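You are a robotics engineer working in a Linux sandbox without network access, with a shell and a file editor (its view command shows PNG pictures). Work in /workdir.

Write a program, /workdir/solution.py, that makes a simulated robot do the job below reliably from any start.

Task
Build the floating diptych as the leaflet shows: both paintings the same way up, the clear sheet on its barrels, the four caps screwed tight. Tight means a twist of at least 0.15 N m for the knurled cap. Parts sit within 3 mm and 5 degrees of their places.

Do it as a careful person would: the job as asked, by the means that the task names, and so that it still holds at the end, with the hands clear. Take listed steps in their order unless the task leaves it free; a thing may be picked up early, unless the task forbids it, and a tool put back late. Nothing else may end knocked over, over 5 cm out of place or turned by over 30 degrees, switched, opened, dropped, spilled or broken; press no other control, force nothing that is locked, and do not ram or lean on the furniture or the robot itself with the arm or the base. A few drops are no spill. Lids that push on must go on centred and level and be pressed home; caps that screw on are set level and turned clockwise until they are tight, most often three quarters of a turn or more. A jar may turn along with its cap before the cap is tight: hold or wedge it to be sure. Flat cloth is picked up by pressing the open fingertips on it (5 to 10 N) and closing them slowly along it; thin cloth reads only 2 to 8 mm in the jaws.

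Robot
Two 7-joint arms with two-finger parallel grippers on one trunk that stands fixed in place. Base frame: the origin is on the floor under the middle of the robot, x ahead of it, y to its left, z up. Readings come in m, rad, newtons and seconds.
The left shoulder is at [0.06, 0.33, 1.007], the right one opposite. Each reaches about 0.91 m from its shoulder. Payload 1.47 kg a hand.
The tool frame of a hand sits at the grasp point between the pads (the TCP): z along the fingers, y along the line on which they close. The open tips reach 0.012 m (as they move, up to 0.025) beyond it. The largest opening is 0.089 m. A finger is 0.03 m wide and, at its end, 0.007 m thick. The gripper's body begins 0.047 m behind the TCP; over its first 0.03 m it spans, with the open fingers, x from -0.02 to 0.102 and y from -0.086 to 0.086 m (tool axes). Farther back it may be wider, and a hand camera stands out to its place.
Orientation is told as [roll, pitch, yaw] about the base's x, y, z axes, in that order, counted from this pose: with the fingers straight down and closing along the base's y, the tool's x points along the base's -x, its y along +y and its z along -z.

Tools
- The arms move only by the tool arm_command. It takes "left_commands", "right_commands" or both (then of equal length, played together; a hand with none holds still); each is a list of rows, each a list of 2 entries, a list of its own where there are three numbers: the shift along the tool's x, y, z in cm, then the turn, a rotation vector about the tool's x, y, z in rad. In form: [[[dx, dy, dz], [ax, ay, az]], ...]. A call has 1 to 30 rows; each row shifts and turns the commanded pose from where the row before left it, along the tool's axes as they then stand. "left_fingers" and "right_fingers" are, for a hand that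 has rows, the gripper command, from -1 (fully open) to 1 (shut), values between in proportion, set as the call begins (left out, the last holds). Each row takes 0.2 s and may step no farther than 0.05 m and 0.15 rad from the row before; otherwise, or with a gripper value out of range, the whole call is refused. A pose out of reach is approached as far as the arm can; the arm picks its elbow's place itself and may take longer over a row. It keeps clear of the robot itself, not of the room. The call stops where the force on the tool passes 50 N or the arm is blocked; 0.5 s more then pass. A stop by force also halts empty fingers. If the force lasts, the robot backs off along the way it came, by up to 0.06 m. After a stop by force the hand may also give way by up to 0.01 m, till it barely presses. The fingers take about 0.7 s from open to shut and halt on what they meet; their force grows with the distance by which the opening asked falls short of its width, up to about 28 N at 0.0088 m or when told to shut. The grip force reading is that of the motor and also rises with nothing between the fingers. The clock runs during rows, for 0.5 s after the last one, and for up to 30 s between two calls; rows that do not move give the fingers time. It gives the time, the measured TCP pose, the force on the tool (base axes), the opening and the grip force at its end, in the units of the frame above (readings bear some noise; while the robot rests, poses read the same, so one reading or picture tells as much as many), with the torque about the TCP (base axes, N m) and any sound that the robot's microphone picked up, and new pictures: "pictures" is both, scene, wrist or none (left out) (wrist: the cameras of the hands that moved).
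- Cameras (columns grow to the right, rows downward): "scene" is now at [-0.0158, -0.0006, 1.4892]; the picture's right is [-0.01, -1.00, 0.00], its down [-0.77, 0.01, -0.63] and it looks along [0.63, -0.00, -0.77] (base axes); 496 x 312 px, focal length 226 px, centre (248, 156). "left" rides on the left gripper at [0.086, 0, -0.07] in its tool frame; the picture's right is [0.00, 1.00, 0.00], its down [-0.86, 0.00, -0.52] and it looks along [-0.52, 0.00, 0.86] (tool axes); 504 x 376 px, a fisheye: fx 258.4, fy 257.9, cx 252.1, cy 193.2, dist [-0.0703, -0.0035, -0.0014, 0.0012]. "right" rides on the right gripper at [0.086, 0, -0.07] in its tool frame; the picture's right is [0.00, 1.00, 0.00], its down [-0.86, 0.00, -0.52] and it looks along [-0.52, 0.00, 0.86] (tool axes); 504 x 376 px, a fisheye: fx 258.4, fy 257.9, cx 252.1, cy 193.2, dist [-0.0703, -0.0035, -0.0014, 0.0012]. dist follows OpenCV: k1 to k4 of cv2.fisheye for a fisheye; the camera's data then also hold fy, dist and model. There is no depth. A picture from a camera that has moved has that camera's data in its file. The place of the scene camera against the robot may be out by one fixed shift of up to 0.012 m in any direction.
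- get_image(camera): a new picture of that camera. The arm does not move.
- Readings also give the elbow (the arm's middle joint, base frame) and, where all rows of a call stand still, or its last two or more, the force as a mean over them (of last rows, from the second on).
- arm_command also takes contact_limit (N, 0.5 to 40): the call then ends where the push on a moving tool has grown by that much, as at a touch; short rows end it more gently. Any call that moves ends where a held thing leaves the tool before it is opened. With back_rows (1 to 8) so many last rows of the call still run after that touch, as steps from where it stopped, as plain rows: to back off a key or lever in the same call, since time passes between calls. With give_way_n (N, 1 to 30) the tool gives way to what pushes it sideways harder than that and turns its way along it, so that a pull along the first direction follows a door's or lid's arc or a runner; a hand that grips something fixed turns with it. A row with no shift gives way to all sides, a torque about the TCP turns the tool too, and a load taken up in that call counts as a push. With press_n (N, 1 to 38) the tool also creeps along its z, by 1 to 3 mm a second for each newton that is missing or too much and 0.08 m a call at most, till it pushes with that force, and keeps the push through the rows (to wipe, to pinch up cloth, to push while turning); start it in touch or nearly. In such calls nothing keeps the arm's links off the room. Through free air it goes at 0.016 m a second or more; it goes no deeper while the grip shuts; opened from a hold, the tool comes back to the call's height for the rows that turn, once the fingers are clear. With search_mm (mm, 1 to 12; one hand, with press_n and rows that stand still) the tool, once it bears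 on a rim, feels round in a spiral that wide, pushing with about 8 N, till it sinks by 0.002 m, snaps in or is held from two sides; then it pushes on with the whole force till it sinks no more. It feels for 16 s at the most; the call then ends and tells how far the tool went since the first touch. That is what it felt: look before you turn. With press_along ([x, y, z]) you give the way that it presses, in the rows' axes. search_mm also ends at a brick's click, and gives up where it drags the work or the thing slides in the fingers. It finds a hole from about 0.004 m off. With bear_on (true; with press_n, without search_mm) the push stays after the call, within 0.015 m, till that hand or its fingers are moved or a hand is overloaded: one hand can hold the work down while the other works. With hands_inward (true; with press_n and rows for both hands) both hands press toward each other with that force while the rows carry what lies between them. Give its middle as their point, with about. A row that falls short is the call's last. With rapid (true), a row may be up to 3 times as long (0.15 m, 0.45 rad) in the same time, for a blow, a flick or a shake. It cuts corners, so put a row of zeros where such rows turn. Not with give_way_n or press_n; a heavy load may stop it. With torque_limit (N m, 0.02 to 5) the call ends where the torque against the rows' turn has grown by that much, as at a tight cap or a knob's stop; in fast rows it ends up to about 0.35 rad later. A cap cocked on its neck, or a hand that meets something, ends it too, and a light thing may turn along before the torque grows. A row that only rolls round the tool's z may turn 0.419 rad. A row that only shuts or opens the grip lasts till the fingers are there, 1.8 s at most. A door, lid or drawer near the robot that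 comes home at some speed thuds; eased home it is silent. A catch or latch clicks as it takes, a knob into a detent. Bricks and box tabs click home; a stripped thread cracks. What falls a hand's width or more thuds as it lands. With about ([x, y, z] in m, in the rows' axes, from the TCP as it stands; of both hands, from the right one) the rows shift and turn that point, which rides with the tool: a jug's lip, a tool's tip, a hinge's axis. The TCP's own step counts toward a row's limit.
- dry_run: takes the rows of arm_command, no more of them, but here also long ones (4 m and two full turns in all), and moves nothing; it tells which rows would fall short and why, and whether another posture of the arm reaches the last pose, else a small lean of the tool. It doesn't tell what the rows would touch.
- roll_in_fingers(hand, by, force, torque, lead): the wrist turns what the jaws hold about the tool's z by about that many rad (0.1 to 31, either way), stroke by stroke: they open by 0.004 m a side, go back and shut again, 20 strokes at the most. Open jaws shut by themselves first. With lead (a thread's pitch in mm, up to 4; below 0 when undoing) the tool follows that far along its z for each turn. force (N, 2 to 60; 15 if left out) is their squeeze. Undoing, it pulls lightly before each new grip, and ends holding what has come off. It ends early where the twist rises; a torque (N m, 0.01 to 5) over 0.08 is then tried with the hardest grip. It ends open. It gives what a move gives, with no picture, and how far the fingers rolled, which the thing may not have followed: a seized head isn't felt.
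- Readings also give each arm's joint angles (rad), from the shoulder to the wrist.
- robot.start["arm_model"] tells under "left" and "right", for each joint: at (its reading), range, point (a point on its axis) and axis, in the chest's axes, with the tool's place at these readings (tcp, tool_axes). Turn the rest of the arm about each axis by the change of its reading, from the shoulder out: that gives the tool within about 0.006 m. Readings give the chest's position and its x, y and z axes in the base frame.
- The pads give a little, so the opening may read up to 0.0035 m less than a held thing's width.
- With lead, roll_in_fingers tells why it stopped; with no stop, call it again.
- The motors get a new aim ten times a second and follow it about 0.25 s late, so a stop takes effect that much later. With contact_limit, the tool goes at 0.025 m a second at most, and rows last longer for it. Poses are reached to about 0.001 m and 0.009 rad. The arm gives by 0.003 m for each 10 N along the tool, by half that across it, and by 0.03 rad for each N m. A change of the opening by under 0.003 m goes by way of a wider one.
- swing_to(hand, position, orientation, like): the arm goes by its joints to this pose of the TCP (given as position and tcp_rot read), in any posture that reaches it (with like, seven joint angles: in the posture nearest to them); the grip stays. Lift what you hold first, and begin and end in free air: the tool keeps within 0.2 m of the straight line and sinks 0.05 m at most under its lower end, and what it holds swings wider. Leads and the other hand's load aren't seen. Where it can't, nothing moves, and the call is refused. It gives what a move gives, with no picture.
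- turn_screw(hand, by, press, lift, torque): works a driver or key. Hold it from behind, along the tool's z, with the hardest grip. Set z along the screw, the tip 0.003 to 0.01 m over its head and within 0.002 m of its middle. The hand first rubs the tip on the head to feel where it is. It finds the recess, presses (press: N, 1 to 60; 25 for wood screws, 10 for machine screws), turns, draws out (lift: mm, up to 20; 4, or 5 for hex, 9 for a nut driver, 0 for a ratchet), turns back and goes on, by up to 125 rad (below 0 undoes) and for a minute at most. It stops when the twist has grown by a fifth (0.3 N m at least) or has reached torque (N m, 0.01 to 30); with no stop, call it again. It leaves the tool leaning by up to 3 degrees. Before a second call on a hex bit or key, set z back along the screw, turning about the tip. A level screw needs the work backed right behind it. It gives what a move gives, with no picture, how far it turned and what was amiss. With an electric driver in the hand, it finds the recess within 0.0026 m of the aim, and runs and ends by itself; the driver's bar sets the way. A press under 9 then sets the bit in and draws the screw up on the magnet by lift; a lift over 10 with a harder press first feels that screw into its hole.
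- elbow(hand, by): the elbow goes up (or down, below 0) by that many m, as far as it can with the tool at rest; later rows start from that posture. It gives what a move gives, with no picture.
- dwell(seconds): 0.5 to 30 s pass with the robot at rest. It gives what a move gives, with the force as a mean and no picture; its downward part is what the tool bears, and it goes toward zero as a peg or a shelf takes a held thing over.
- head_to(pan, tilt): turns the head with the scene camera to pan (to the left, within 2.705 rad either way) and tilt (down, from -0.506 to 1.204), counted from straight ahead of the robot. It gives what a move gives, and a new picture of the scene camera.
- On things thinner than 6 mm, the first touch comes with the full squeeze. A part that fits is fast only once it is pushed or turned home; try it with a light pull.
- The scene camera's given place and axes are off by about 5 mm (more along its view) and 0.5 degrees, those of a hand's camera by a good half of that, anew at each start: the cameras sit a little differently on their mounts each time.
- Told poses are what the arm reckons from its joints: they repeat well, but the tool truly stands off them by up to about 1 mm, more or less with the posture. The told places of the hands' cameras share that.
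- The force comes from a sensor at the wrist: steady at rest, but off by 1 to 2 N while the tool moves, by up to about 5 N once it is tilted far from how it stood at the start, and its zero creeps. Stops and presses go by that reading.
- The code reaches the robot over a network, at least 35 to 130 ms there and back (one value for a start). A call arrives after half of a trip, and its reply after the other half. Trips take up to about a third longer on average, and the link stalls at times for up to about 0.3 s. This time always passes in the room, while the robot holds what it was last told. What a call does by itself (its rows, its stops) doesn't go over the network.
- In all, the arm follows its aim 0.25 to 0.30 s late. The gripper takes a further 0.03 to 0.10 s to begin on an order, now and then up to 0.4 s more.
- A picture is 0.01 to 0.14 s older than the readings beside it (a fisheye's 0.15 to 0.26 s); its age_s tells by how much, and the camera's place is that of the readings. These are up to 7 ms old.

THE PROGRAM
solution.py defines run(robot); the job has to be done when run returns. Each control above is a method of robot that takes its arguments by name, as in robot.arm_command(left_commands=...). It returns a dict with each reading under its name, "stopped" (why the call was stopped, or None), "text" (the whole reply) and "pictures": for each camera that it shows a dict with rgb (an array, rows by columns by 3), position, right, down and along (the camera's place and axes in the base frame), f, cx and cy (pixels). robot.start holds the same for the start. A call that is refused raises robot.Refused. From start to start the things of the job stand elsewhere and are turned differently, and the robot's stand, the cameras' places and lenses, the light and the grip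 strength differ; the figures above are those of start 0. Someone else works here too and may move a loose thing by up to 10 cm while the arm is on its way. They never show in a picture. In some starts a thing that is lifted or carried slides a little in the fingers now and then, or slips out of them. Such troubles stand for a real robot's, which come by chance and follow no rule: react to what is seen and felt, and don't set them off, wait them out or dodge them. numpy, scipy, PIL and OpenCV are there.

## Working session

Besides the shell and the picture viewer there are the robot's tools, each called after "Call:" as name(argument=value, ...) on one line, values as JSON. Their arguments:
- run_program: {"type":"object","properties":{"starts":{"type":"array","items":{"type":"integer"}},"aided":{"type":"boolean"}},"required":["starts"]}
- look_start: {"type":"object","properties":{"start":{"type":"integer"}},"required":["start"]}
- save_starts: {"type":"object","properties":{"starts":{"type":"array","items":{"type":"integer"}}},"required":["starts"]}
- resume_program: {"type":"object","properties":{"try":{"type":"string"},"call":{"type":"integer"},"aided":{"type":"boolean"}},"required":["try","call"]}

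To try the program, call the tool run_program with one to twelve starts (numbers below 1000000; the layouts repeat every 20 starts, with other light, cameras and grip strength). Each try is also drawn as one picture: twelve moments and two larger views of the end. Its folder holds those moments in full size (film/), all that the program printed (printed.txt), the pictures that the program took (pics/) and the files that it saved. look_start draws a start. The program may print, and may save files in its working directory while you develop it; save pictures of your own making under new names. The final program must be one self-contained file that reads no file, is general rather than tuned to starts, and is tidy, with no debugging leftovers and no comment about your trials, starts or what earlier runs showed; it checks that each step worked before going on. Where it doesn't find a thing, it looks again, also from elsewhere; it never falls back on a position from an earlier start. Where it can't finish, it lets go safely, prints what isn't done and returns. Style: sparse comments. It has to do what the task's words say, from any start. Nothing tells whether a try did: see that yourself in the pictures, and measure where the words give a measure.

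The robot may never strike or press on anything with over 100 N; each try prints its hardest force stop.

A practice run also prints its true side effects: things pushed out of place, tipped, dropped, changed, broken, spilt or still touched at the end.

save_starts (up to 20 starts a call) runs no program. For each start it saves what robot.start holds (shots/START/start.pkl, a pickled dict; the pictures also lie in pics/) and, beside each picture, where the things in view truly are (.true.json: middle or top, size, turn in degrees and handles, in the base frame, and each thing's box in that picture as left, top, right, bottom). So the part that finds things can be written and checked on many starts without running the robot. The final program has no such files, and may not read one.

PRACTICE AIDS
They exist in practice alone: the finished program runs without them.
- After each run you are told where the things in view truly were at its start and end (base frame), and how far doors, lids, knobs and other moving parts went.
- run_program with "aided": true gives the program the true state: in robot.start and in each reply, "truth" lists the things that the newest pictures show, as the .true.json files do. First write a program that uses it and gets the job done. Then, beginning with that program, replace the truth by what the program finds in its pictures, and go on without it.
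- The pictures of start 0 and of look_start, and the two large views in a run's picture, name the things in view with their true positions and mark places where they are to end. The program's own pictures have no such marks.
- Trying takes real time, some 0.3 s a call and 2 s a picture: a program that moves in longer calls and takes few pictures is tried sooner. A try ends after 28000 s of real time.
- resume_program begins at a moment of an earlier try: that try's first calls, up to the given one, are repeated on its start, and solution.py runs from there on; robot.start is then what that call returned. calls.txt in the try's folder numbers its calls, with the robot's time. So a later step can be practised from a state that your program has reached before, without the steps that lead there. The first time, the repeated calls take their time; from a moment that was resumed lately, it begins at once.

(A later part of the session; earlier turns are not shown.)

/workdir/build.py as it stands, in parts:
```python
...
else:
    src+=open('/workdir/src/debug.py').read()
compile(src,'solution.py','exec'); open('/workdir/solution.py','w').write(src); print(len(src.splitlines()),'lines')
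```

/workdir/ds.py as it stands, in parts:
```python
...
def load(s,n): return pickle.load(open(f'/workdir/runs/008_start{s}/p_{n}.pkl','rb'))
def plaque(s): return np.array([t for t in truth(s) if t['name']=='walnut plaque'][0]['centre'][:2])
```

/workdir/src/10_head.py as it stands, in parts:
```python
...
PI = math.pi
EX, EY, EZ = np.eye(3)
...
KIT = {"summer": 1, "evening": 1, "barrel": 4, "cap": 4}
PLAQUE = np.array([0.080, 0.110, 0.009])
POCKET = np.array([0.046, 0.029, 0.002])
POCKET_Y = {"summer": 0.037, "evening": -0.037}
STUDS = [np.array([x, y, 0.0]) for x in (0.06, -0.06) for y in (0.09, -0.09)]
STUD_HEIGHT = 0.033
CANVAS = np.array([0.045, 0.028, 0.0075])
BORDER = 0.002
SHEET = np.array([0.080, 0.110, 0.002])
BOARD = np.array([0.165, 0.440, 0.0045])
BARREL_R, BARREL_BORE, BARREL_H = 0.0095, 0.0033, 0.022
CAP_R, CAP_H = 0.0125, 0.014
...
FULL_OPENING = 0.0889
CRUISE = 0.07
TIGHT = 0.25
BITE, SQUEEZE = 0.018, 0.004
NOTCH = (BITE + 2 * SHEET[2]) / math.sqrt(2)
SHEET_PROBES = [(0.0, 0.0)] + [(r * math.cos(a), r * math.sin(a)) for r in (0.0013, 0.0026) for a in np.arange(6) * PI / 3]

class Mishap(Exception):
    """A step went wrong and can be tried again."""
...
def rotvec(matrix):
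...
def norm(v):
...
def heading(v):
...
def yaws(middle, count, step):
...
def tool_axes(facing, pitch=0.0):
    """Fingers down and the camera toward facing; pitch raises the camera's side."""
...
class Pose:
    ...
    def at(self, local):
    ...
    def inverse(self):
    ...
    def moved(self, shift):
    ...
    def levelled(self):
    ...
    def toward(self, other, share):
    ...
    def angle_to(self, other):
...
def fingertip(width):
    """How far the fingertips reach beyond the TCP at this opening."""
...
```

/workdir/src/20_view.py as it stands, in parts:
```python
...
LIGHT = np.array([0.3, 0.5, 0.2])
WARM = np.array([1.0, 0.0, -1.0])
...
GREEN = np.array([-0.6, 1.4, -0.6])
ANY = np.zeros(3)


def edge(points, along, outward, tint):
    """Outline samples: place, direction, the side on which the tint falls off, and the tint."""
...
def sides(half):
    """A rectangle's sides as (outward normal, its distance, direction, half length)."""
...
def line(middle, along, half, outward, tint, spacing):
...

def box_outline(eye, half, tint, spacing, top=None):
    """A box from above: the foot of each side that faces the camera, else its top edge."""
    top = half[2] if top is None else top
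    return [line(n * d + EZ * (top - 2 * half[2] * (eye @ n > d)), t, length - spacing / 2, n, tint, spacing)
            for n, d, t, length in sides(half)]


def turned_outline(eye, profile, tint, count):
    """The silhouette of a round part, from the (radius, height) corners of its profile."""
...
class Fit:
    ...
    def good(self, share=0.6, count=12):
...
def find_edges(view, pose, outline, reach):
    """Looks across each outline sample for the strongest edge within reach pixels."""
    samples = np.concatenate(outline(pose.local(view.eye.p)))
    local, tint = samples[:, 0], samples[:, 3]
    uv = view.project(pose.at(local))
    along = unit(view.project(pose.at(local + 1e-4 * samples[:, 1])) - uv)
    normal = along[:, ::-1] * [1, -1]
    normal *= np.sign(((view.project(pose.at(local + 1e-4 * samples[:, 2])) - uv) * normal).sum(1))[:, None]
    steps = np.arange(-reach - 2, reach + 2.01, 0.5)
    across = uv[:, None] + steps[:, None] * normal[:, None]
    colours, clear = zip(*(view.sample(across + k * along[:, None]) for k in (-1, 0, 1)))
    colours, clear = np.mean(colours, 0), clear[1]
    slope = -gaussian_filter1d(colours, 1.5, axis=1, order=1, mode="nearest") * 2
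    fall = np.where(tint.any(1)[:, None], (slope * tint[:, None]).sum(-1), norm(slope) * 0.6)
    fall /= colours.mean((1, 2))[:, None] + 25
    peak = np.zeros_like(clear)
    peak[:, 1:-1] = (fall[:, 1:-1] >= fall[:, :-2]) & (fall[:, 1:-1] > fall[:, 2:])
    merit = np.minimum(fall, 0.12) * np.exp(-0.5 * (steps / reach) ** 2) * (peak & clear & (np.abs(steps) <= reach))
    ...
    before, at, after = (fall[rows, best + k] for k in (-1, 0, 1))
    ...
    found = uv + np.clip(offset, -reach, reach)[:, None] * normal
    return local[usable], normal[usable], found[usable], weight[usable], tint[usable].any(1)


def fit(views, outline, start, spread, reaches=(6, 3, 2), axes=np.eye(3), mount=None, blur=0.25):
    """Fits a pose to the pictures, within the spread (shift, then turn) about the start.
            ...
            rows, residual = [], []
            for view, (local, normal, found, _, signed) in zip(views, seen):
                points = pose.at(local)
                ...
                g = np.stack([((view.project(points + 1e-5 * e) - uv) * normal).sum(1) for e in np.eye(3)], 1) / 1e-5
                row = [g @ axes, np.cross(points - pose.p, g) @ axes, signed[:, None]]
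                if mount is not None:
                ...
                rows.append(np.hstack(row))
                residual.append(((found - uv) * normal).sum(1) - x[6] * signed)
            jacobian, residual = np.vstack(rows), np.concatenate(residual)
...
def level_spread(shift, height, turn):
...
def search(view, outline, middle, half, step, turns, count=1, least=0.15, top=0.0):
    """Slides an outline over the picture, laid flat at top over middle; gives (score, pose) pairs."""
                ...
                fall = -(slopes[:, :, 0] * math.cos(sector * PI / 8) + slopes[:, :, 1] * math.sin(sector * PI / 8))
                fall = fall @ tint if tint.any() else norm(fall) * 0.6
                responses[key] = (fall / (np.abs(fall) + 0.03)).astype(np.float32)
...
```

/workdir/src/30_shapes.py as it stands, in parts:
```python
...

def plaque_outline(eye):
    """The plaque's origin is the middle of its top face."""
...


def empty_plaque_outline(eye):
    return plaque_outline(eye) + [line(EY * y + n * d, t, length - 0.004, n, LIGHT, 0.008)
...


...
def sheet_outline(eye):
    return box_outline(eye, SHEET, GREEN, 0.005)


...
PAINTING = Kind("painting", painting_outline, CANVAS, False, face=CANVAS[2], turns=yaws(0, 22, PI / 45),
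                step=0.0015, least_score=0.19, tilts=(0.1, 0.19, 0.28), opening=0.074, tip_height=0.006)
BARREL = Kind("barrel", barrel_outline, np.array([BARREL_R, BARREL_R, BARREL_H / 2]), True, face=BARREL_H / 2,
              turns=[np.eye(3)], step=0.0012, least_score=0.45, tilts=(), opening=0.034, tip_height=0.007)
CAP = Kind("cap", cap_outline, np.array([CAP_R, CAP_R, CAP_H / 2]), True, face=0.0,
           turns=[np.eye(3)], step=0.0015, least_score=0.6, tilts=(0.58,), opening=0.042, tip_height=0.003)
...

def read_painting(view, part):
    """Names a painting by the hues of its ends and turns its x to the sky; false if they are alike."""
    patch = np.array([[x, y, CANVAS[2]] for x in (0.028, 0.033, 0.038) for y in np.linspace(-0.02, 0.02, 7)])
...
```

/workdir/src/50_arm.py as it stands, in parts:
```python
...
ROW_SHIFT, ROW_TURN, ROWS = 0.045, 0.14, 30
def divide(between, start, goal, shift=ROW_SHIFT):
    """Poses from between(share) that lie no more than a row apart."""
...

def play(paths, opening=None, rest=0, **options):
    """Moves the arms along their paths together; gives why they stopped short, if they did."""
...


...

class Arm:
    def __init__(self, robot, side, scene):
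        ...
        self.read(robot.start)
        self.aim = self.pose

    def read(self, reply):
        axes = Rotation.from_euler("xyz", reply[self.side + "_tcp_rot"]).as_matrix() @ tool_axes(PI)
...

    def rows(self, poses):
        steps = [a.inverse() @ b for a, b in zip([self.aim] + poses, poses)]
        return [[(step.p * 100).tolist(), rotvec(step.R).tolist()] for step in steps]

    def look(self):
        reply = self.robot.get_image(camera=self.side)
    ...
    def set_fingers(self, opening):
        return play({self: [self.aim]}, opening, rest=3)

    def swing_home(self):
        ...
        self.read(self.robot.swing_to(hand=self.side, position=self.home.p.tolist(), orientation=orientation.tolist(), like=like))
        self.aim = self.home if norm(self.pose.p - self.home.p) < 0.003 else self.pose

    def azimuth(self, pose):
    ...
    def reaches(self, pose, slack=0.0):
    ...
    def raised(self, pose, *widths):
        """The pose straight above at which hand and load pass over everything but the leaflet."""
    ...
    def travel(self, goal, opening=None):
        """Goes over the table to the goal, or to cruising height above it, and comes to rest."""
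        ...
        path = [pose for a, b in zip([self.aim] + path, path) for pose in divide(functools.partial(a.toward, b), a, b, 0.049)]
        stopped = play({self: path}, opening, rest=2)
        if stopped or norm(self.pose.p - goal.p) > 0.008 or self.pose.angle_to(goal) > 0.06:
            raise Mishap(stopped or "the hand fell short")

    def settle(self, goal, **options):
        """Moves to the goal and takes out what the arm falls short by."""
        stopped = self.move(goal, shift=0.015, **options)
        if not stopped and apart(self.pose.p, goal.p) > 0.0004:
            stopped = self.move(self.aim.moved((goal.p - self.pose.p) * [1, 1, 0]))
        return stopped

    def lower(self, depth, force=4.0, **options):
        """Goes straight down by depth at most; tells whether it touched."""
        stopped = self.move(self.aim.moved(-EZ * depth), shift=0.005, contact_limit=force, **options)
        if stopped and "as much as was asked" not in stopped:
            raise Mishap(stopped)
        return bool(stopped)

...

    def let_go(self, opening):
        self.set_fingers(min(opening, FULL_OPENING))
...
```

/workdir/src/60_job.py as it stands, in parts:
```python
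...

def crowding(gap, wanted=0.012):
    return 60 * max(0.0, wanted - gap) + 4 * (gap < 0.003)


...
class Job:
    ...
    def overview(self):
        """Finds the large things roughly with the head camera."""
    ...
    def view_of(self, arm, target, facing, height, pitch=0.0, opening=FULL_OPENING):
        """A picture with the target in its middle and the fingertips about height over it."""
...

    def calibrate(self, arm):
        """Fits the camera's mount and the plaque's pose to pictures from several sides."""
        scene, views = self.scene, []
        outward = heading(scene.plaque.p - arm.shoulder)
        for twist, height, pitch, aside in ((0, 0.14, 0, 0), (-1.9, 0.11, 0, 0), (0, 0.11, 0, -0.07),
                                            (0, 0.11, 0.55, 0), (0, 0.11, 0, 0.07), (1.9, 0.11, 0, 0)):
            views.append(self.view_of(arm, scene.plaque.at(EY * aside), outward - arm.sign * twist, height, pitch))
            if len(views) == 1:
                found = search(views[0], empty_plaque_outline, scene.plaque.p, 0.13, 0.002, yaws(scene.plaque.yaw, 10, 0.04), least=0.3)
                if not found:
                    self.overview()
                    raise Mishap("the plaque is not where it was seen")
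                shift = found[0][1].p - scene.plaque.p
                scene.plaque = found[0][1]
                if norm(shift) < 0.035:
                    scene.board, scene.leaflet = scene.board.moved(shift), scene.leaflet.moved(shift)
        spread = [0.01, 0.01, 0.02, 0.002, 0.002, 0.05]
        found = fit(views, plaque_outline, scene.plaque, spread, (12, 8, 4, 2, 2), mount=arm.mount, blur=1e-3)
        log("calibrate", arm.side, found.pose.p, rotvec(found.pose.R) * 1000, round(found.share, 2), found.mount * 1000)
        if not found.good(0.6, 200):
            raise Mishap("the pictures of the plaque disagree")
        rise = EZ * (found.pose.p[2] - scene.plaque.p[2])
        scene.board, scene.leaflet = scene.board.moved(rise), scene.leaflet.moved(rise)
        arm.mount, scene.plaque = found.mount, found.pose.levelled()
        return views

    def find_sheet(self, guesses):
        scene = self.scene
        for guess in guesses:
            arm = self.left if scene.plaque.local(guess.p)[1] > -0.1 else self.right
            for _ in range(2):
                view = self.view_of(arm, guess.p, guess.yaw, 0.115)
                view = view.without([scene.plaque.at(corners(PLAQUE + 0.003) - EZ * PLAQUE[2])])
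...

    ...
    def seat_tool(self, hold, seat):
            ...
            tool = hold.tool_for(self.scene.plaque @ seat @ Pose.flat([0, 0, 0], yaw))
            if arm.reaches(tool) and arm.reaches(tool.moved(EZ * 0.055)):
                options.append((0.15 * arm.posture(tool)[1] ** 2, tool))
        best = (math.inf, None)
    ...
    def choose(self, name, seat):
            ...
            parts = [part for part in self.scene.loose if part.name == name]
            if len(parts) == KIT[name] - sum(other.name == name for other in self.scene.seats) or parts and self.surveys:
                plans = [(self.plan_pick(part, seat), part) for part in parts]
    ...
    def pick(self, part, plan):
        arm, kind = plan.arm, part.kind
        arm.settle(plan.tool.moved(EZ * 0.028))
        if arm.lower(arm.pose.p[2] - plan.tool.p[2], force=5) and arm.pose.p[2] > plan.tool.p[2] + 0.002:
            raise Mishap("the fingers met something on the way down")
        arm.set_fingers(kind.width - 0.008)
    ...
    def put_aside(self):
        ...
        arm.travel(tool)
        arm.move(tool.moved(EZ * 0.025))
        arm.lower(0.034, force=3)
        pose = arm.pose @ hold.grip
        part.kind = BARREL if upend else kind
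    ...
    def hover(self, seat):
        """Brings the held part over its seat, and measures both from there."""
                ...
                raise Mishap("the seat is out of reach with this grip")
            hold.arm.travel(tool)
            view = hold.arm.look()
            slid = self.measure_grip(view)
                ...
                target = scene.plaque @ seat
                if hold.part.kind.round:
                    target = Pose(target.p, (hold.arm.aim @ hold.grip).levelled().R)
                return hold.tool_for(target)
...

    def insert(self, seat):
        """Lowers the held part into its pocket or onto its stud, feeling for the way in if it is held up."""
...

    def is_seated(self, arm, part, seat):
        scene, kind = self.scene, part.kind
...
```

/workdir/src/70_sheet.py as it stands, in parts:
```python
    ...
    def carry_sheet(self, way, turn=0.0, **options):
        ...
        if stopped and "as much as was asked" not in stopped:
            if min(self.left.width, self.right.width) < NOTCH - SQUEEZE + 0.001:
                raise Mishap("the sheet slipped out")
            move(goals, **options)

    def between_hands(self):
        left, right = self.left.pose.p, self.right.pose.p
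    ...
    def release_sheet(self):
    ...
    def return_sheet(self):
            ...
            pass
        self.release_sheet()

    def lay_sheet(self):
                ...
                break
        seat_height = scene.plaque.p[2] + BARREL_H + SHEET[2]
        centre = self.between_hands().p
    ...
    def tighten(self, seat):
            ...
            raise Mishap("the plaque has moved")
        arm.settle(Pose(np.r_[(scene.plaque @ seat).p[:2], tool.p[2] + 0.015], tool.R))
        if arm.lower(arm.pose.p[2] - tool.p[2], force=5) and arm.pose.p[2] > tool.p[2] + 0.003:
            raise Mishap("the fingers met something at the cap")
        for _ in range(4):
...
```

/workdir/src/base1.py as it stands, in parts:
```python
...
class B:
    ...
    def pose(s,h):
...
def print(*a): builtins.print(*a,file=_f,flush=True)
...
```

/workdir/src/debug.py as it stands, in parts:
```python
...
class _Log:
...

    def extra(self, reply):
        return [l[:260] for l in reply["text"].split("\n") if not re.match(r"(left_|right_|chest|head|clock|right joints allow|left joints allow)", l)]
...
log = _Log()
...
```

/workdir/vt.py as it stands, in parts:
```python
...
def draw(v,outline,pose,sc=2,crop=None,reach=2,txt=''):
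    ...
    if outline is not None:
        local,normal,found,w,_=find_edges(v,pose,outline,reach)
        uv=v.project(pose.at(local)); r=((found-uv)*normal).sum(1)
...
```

```bash
cd /workdir && cp -r src src_v1 && python - <<'EOF'
def sub(f,*pairs):
    s=open(f).read()
    for a,b in zip(pairs[::2],pairs[1::2]):
        assert s.count(a)==1,(f,s.count(a),a)
        s=s.replace(a,b)
    open(f,'w').write(s)
open('ed.py','w').write('''def sub(f,*pairs):
    f='/workdir/src/'+f
    s=open(f).read()
    for a,b in zip(pairs[::2],pairs[1::2]):
        assert s.count(a)==1,(f,s.count(a),a)
        s=s.replace(a,b)
    open(f,'w').write(s)
def between(f,a,b,new):
    f='/workdir/src/'+f
    s=open(f).read()
    assert s.count(a)==1,(f,s.count(a),a)
    i=s.index(a); j=s.index(b,i+1) if b else len(s)
    open(f,'w').write(s[:i]+new+s[j:])
''')
from ed import *
sub('10_head.py','STUD_HEIGHT = 0.033\n','STUD_R, STUD_HEIGHT = 0.0025, 0.033\n',
 'PLAQUE = np.array([0.080, 0.110, 0.009])\n','PLAQUE = np.array([0.080, 0.110, 0.009])\nBEVEL = 0.001\n',
 'SHEET = np.array([0.080, 0.110, 0.002])\n','SHEET = np.array([0.080, 0.110, 0.002])\nSHEET_RIM = np.array([0.001, 0.001, 0.0002])\n',
 'TIGHT = 0.25','TIGHT = 0.22')
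between('10_head.py','SHEET_PROBES','\n\n','''PROBES = [radius * np.array([math.cos(a), math.sin(a), 0]) for radius, count in ((0.0, 1), (0.0013, 6), (0.0026, 11))
          for a in np.arange(count) * 2 * PI / count]''')
sub('20_view.py','ANY = np.zeros(3)\n','',
 'fall = np.where(tint.any(1)[:, None], (slope * tint[:, None]).sum(-1), norm(slope) * 0.6)\n    fall /= colours.mean((1, 2))[:, None] + 25',
 'fall = (slope * tint[:, None]).sum(-1) / (colours.mean((1, 2))[:, None] + 25)',
 ', weight[usable], tint[usable].any(1)',', weight[usable]',
 '(local, normal, found, _, signed)','(local, normal, found, _)','signed[:, None]]','np.ones((len(g), 1))]',' - x[6] * signed)',' - x[6])',
 'fall = fall @ tint if tint.any() else norm(fall) * 0.6','fall = fall @ tint',
 '''def box_outline(eye, half, tint, spacing, top=None):
    """A box from above: the foot of each side that faces the camera, else its top edge."""
    top = half[2] if top is None else top
    return [line(n * d + EZ * (top - 2 * half[2] * (eye @ n > d)), t, length - spacing / 2, n, tint, spacing)
            for n, d, t, length in sides(half)]


''','')
between('30_shapes.py','def plaque_outline','def empty_plaque','''def plaque_skyline(eye):
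    """The bevelled edges that face away from the camera; the origin is the middle of the top face."""
    return [line(n * (d - BEVEL) if d - eye @ n > eye[2] else n * d - EZ * BEVEL, t, length - 0.003, n, WARM, 0.005)
            for n, d, t, length in sides(PLAQUE) if eye @ n < d]


def plaque_outline(eye):
    return plaque_skyline(eye) + [line(n * d - (n + EZ) * BEVEL / 2, t, length - 0.003, n, LIGHT + WARM, 0.008)
                                  for n, d, t, length in sides(PLAQUE) if eye @ n >= d]


''')
sub('30_shapes.py','''    return box_outline(eye, SHEET, GREEN, 0.005)
''','''    """The foot of each side that faces the camera, else its top edge."""
    half = SHEET + SHEET_RIM
    return [line(n * d + EZ * half[2] * np.sign(d - eye @ n), t, length - 0.003, n, GREEN, 0.005)
            for n, d, t, length in sides(half)]


def stud_outline(eye):
    return turned_outline(eye, [(STUD_R, -STUD_HEIGHT / 2), (STUD_R, STUD_HEIGHT / 2)], LIGHT, 36)
''')
between('50_arm.py','def play(','class Arm','''def rows(poses):
    steps = [a.inverse() @ b for a, b in zip(poses, poses[1:])]
    return [[(step.p * 100).tolist(), rotvec(step.R).tolist()] for step in steps]


def play(paths, opening=None, rest=0, **options):
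    """Moves the arms along their paths together; gives why they stopped short, if they did."""
    length = max(map(len, paths.values())) + rest
    paths = {arm: [arm.pose, *path] for arm, path in paths.items()}
    paths = {arm: (path + path[-1:] * length)[:length + 1] for arm, path in paths.items()}
    for first in range(0, length, ROWS):
        orders = {arm.side + "_commands": rows(path[first:first + ROWS + 1]) for arm, path in paths.items()}
        if opening is not None:
            orders.update({arm.side + "_fingers": 1 - 2 * opening / FULL_OPENING for arm in paths})
        reply = next(iter(paths)).robot.arm_command(**orders, **options)
        for arm in paths:
            arm.read(reply)
        log.move(paths, first, options, reply)
        if reply["stopped"]:
            return reply["stopped"]
    return None


def move(goals, shift=ROW_SHIFT, **options):
    """Straight moves of one hand or of both in step."""
    count = max(len(divide(functools.partial(arm.pose.toward, goal), arm.pose, goal, shift)) for arm, goal in goals.items())
    return play({arm: [arm.pose.toward(goal, (k + 1) / count) for k in range(count)] for arm, goal in goals.items()}, **options)


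def lower(goals, top=None, force=4.0):
    """Takes the hands to top above their goals, then straight down; tells whether they touched."""
    top = max(arm.pose.p[2] - goal.p[2] for arm, goal in goals.items()) if top is None else top
    heights = [top, *np.linspace(top, 0, math.ceil(abs(top) / 0.004) + 1)]
    stopped = play({arm: [goal.moved(EZ * z) for z in heights] for arm, goal in goals.items()}, contact_limit=force)
    if stopped and "as much as was asked" not in stopped:
        raise Mishap(stopped)
    return bool(stopped)


''')
sub('50_arm.py','        self.aim = self.pose\n\n    def read','\n    def read',
'''    def rows(self, poses):
        steps = [a.inverse() @ b for a, b in zip([self.aim] + poses, poses)]
        return [[(step.p * 100).tolist(), rotvec(step.R).tolist()] for step in steps]

''','','play({self: [self.aim]}, opening, rest=3)','play({self: []}, opening, rest=4)',
'        self.aim = self.home if norm(self.pose.p - self.home.p) < 0.003 else self.pose\n','')
between('50_arm.py','        stopped = play({self: path}, opening, rest=2)','    def let_go','''        stopped = play({self: path}, opening, rest=2)
        if not stopped and not self.is_at(goal, 0.003):
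            stopped = self.move(goal, rest=3)
        if stopped or not self.is_at(goal, 0.01):
            raise Mishap(stopped or "the hand fell short")

    def is_at(self, pose, within):
        return norm(self.pose.p - pose.p) < within and self.pose.angle_to(pose) < 7 * within

    def lower(self, goal, top, force=4.0):
        """Comes straight down on the goal from top above it; gives how far short it stopped."""
        if not self.is_at(goal.moved(EZ * top), 0.008):
            self.move(goal.moved(EZ * top), shift=0.02)
        lower({self: goal}, top, force)
        return self.pose.p[2] - goal.p[2]

''')
for f in ('50_arm.py','60_job.py','70_sheet.py'):
    s=open('src/'+f).read().replace('.aim','.pose'); open('src/'+f,'w').write(s)
sub('50_arm.py','''def lower(goals, top=None, force=4.0):''','def lower(goals, top, force=4.0):',
'''    top = max(arm.pose.p[2] - goal.p[2] for arm, goal in goals.items()) if top is None else top
''','','abs(top)','top')
between('60_job.py','    def calibrate','    def find_sheet','''    def calibrate(self, arm):
        """Feels the plaque's height, then fits its pose and the camera's mount to pictures from several sides."""
        scene, views = self.scene, []
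        outward = heading(scene.plaque.p - arm.shoulder)
        for twist, height, aside in ((0, 0.2, 0), (-1.9, 0.11, 0), (0, 0.075, -0.05), (1.9, 0.11, 0), (0, 0.075, 0.05)):
            views.append(self.view_of(arm, scene.plaque.at(EY * aside * arm.sign), outward - arm.sign * twist, height))
            if len(views) == 1:
                found = search(views[0], empty_plaque_outline, scene.plaque.p, 0.13, 0.002, yaws(scene.plaque.yaw, 10, 0.04), least=0.3)
                if not found:
                    self.overview()
                    raise Mishap("the plaque is not where it was seen")
                shift = found[0][1].p - scene.plaque.p
                scene.plaque = found[0][1]
                if norm(shift) < 0.035:
                    scene.board, scene.leaflet = scene.board.moved(shift), scene.leaflet.moved(shift)
        rough = fit(views, plaque_skyline, scene.plaque, level_spread(0.01, 0.02, 0.05), (12, 8, 4, 2), mount=arm.mount, blur=1e-3)
        if not rough.good(0.6, 200):
            raise Mishap("the pictures of the plaque disagree")
        spot = Pose(rough.pose.at([0, arm.sign * STUDS[0][1], fingertip(0.016) - 0.008]), tool_axes(rough.pose.yaw))
        arm.travel(spot, 0.016)
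        short = arm.lower(spot, 0.018, force=3)
        felt = rough.pose.moved(EZ * (short - 0.008))
        arm.move(arm.raised(arm.pose))
        if not 0.002 < short < 0.014:
            raise Mishap("the plaque was not felt where it was seen")
        found = fit(views, plaque_skyline, felt, [0.01, 0.01, 1e-4, 0.001, 0.001, 0.05], (4, 2, 2), mount=rough.mount, blur=1e-3)
        log("calibrate", arm.side, rough.pose.p, found.pose.p, rotvec(found.pose.R) * 1000, round(found.share, 2), found.mount * 1000)
        rise = EZ * (found.pose.p[2] - scene.plaque.p[2])
        scene.board, scene.leaflet = scene.board.moved(rise), scene.leaflet.moved(rise)
        arm.mount, scene.plaque = found.mount, found.pose.levelled()

''')
sub('60_job.py','''        arm.settle(plan.tool.moved(EZ * 0.028))
        if arm.lower(arm.pose.p[2] - plan.tool.p[2], force=5) and arm.pose.p[2] > plan.tool.p[2] + 0.002:
''','''        if arm.lower(plan.tool, 0.026, force=5) > 0.003:
''','''        arm.move(tool.moved(EZ * 0.025))
        arm.lower(0.034, force=3)
''','''        arm.lower(tool.moved(-EZ * 0.008), 0.03, force=3)
''','if len(parts) == KIT[name] - sum(other.name == name for other in self.scene.seats) or parts and self.surveys:','if parts:',
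'''            hold.arm.travel(tool)
            view''','''            hold.arm.travel(tool.moved(EZ * HOVER[hold.part.kind]))
            view''',
'''                if hold.part.kind.round:
''','''                if hold.part.kind is BARREL:
                    target = target.moved(self.sight_stud(view, target))
                if hold.part.kind.round:
''','arm.reaches(tool.moved(EZ * 0.055)):\n                options.append((0.15','arm.reaches(tool.moved(EZ * HOVER[kind])):\n                options.append((0.15',
'def crowding','''ENTRY = {PAINTING: 2 * POCKET[2], BARREL: STUD_HEIGHT, CAP: 0.005}
HOVER = {PAINTING: 0.058, BARREL: 0.058, CAP: 0.04}


def crowding''')
between('60_job.py','    def insert','    def is_seated','''    def sight_stud(self, view, seat):
        """How far the stud is seen to stand from where the plaque's outline puts it."""
        guess = Pose(np.r_[seat.p[:2], self.scene.plaque.p[2] + STUD_HEIGHT / 2], seat.R)
        found = fit([view], stud_outline, guess, level_spread(0.0015, 1e-5, 1e-5), (4, 3, 2))
        log("stud", (found.pose.p - guess.p) * 1000, round(found.share, 2), found.count)
        return (found.pose.p - guess.p) * found.good(0.6, 15)

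    def insert(self, seat):
        """Lowers the held part into its pocket or onto its stud, probing about if it is held up."""
        arm, kind = self.hold.arm, self.hold.part.kind
        tool, entry = self.hover(seat), ENTRY[kind]
        for nudge in PROBES:
            short = arm.lower(tool.moved(nudge - EZ * 0.002), entry + 0.005) - 0.002
            log("insert", round(short * 1000, 1), (arm.pose.p - tool.p) * 1000)
            if short < max(entry - 0.005, entry / 2):
                break
        else:
            arm.move(arm.raised(arm.pose))
            raise Mishap(f"the {self.hold.part.name} won't go in")
        if kind is BARREL and short > 0.003:
            arm.move(arm.pose.moved(-EZ * short), shift=0.005, contact_limit=8, give_way_n=2)
        self.hold.part.pose = self.scene.plaque @ seat
        self.hold = None
        arm.let_go(kind.width + 0.008)

''')
sub('70_sheet.py','''            if min(self.left.width, self.right.width) < NOTCH - SQUEEZE + 0.001:
''','''            if not self.holds_sheet():
''','''        play({arm: [arm.pose] for arm in arms}, NOTCH - SQUEEZE, rest=3)
        if min(arm.width for arm in arms) < NOTCH - SQUEEZE + 0.001:
''','''        play({arm: [] for arm in arms}, NOTCH - SQUEEZE, rest=4)
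        if not self.holds_sheet():
''','play({arm: [arm.pose] for arm in arms}, NOTCH + 0.008, rest=3)','play({arm: [] for arm in arms}, NOTCH + 0.008, rest=4)',
'    def between_hands','''    def holds_sheet(self):
        return (self.left.width + self.right.width) / 2 > NOTCH - SQUEEZE + 0.001

    def between_hands''')
between('70_sheet.py','        seat_height = scene','        self.release_sheet()\n        scene.sheet_on','''        depth = sheet.p[2] - (scene.plaque.p[2] + BARREL_H + SHEET[2])
        seats = {arm: arm.pose.moved(-EZ * depth) for arm in (self.left, self.right)}
        for nudge in PROBES:
            lower({arm: tool.moved(nudge - EZ * 0.002) for arm, tool in seats.items()}, STUD_HEIGHT - BARREL_H + 0.006, 3)
            short = max(arm.pose.p[2] - tool.p[2] for arm, tool in seats.items())
            log("sheet down", nudge * 1000, round(short * 1000, 1))
            if short < 0.005:
                break
        else:
            raise Mishap("the sheet won't go over the studs")
''')
between('70_sheet.py','        arm.settle(Pose(np.r_','            raise Mishap("the fingers met something at the cap")','''        cap = fit([view], cap_outline, scene.plaque @ seat, level_spread(0.002, 1e-5, 1e-5), (4, 3, 2))
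        log("cap", (cap.pose.p - (scene.plaque @ seat).p) * 1000, round(cap.share, 2), cap.count)
        if arm.lower(Pose(np.r_[cap.pose.p[:2], tool.p[2]], tool.R), 0.016, force=5) > 0.003:
''')
sub('70_sheet.py','            arm.pose = arm.pose\n','')
sub('debug.py','    def extra(','''    def move(self, paths, first, options, reply):
        out = []
        for arm, path in paths.items():
            aim = path[min(first + ROWS, len(path) - 1)]
            out.append((arm.side[0], arm.pose.p, ((arm.pose.p - aim.p) * 1000).round(1).tolist(), round(arm.pose.angle_to(aim) * 1000), arm.force.round(1).tolist(), arm.width))
            if not reply["stopped"] and norm(arm.pose.p - aim.p) > 0.003:
                out.append((reply[arm.side + "_joint angles"], self.extra(reply)))
        self("   move", out, options or "", reply["clock"], (reply["stopped"] or "").replace("the force on the tool changed by as much as was asked", "TOUCH")[:70])

    def extra(''')
EOF
sed -i 's/local,normal,found,w,_=find_edges/local,normal,found,w=find_edges/' vt.py
python build.py && python chk.py; python -c "
import pickle
p=pickle.load(open('runs/005_start7/p_1.pkl','rb')); print(p[1].keys())"
```

```text
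1635 lines
unused local tip in finger_blocks
unused local half in finger_blocks
unused local out in turned_outline
unused local run in turned_outline
unused local ranked in loose
unused local back in leaflet_hull
unused local covers in note
unused local count in move
unused local heights in lower
unused local goal in lower
unused local sheet in load_hulls
unused local middle in carry_sheet
unused local depth in lay_sheet
unused local s in picture
unused globals []
long lines 40
dict_keys(['stopped', 'text', 'clock', 'left_position', 'left_tcp_rot', 'left_force', 'left_ft_torque', 'left_width', 'left_grasp_force', 'left_joint angles', 'left_elbow', 'right_position', 'right_tcp_rot', 'right_force', 'right_ft_torque', 'right_width', 'right_grasp_force', 'right_joint angles', 'right_elbow', 'chest position', 'chest axes', 'head pan, tilt', 'truth', "right joints allow a turn about the tool's z of", 'taken'])
```

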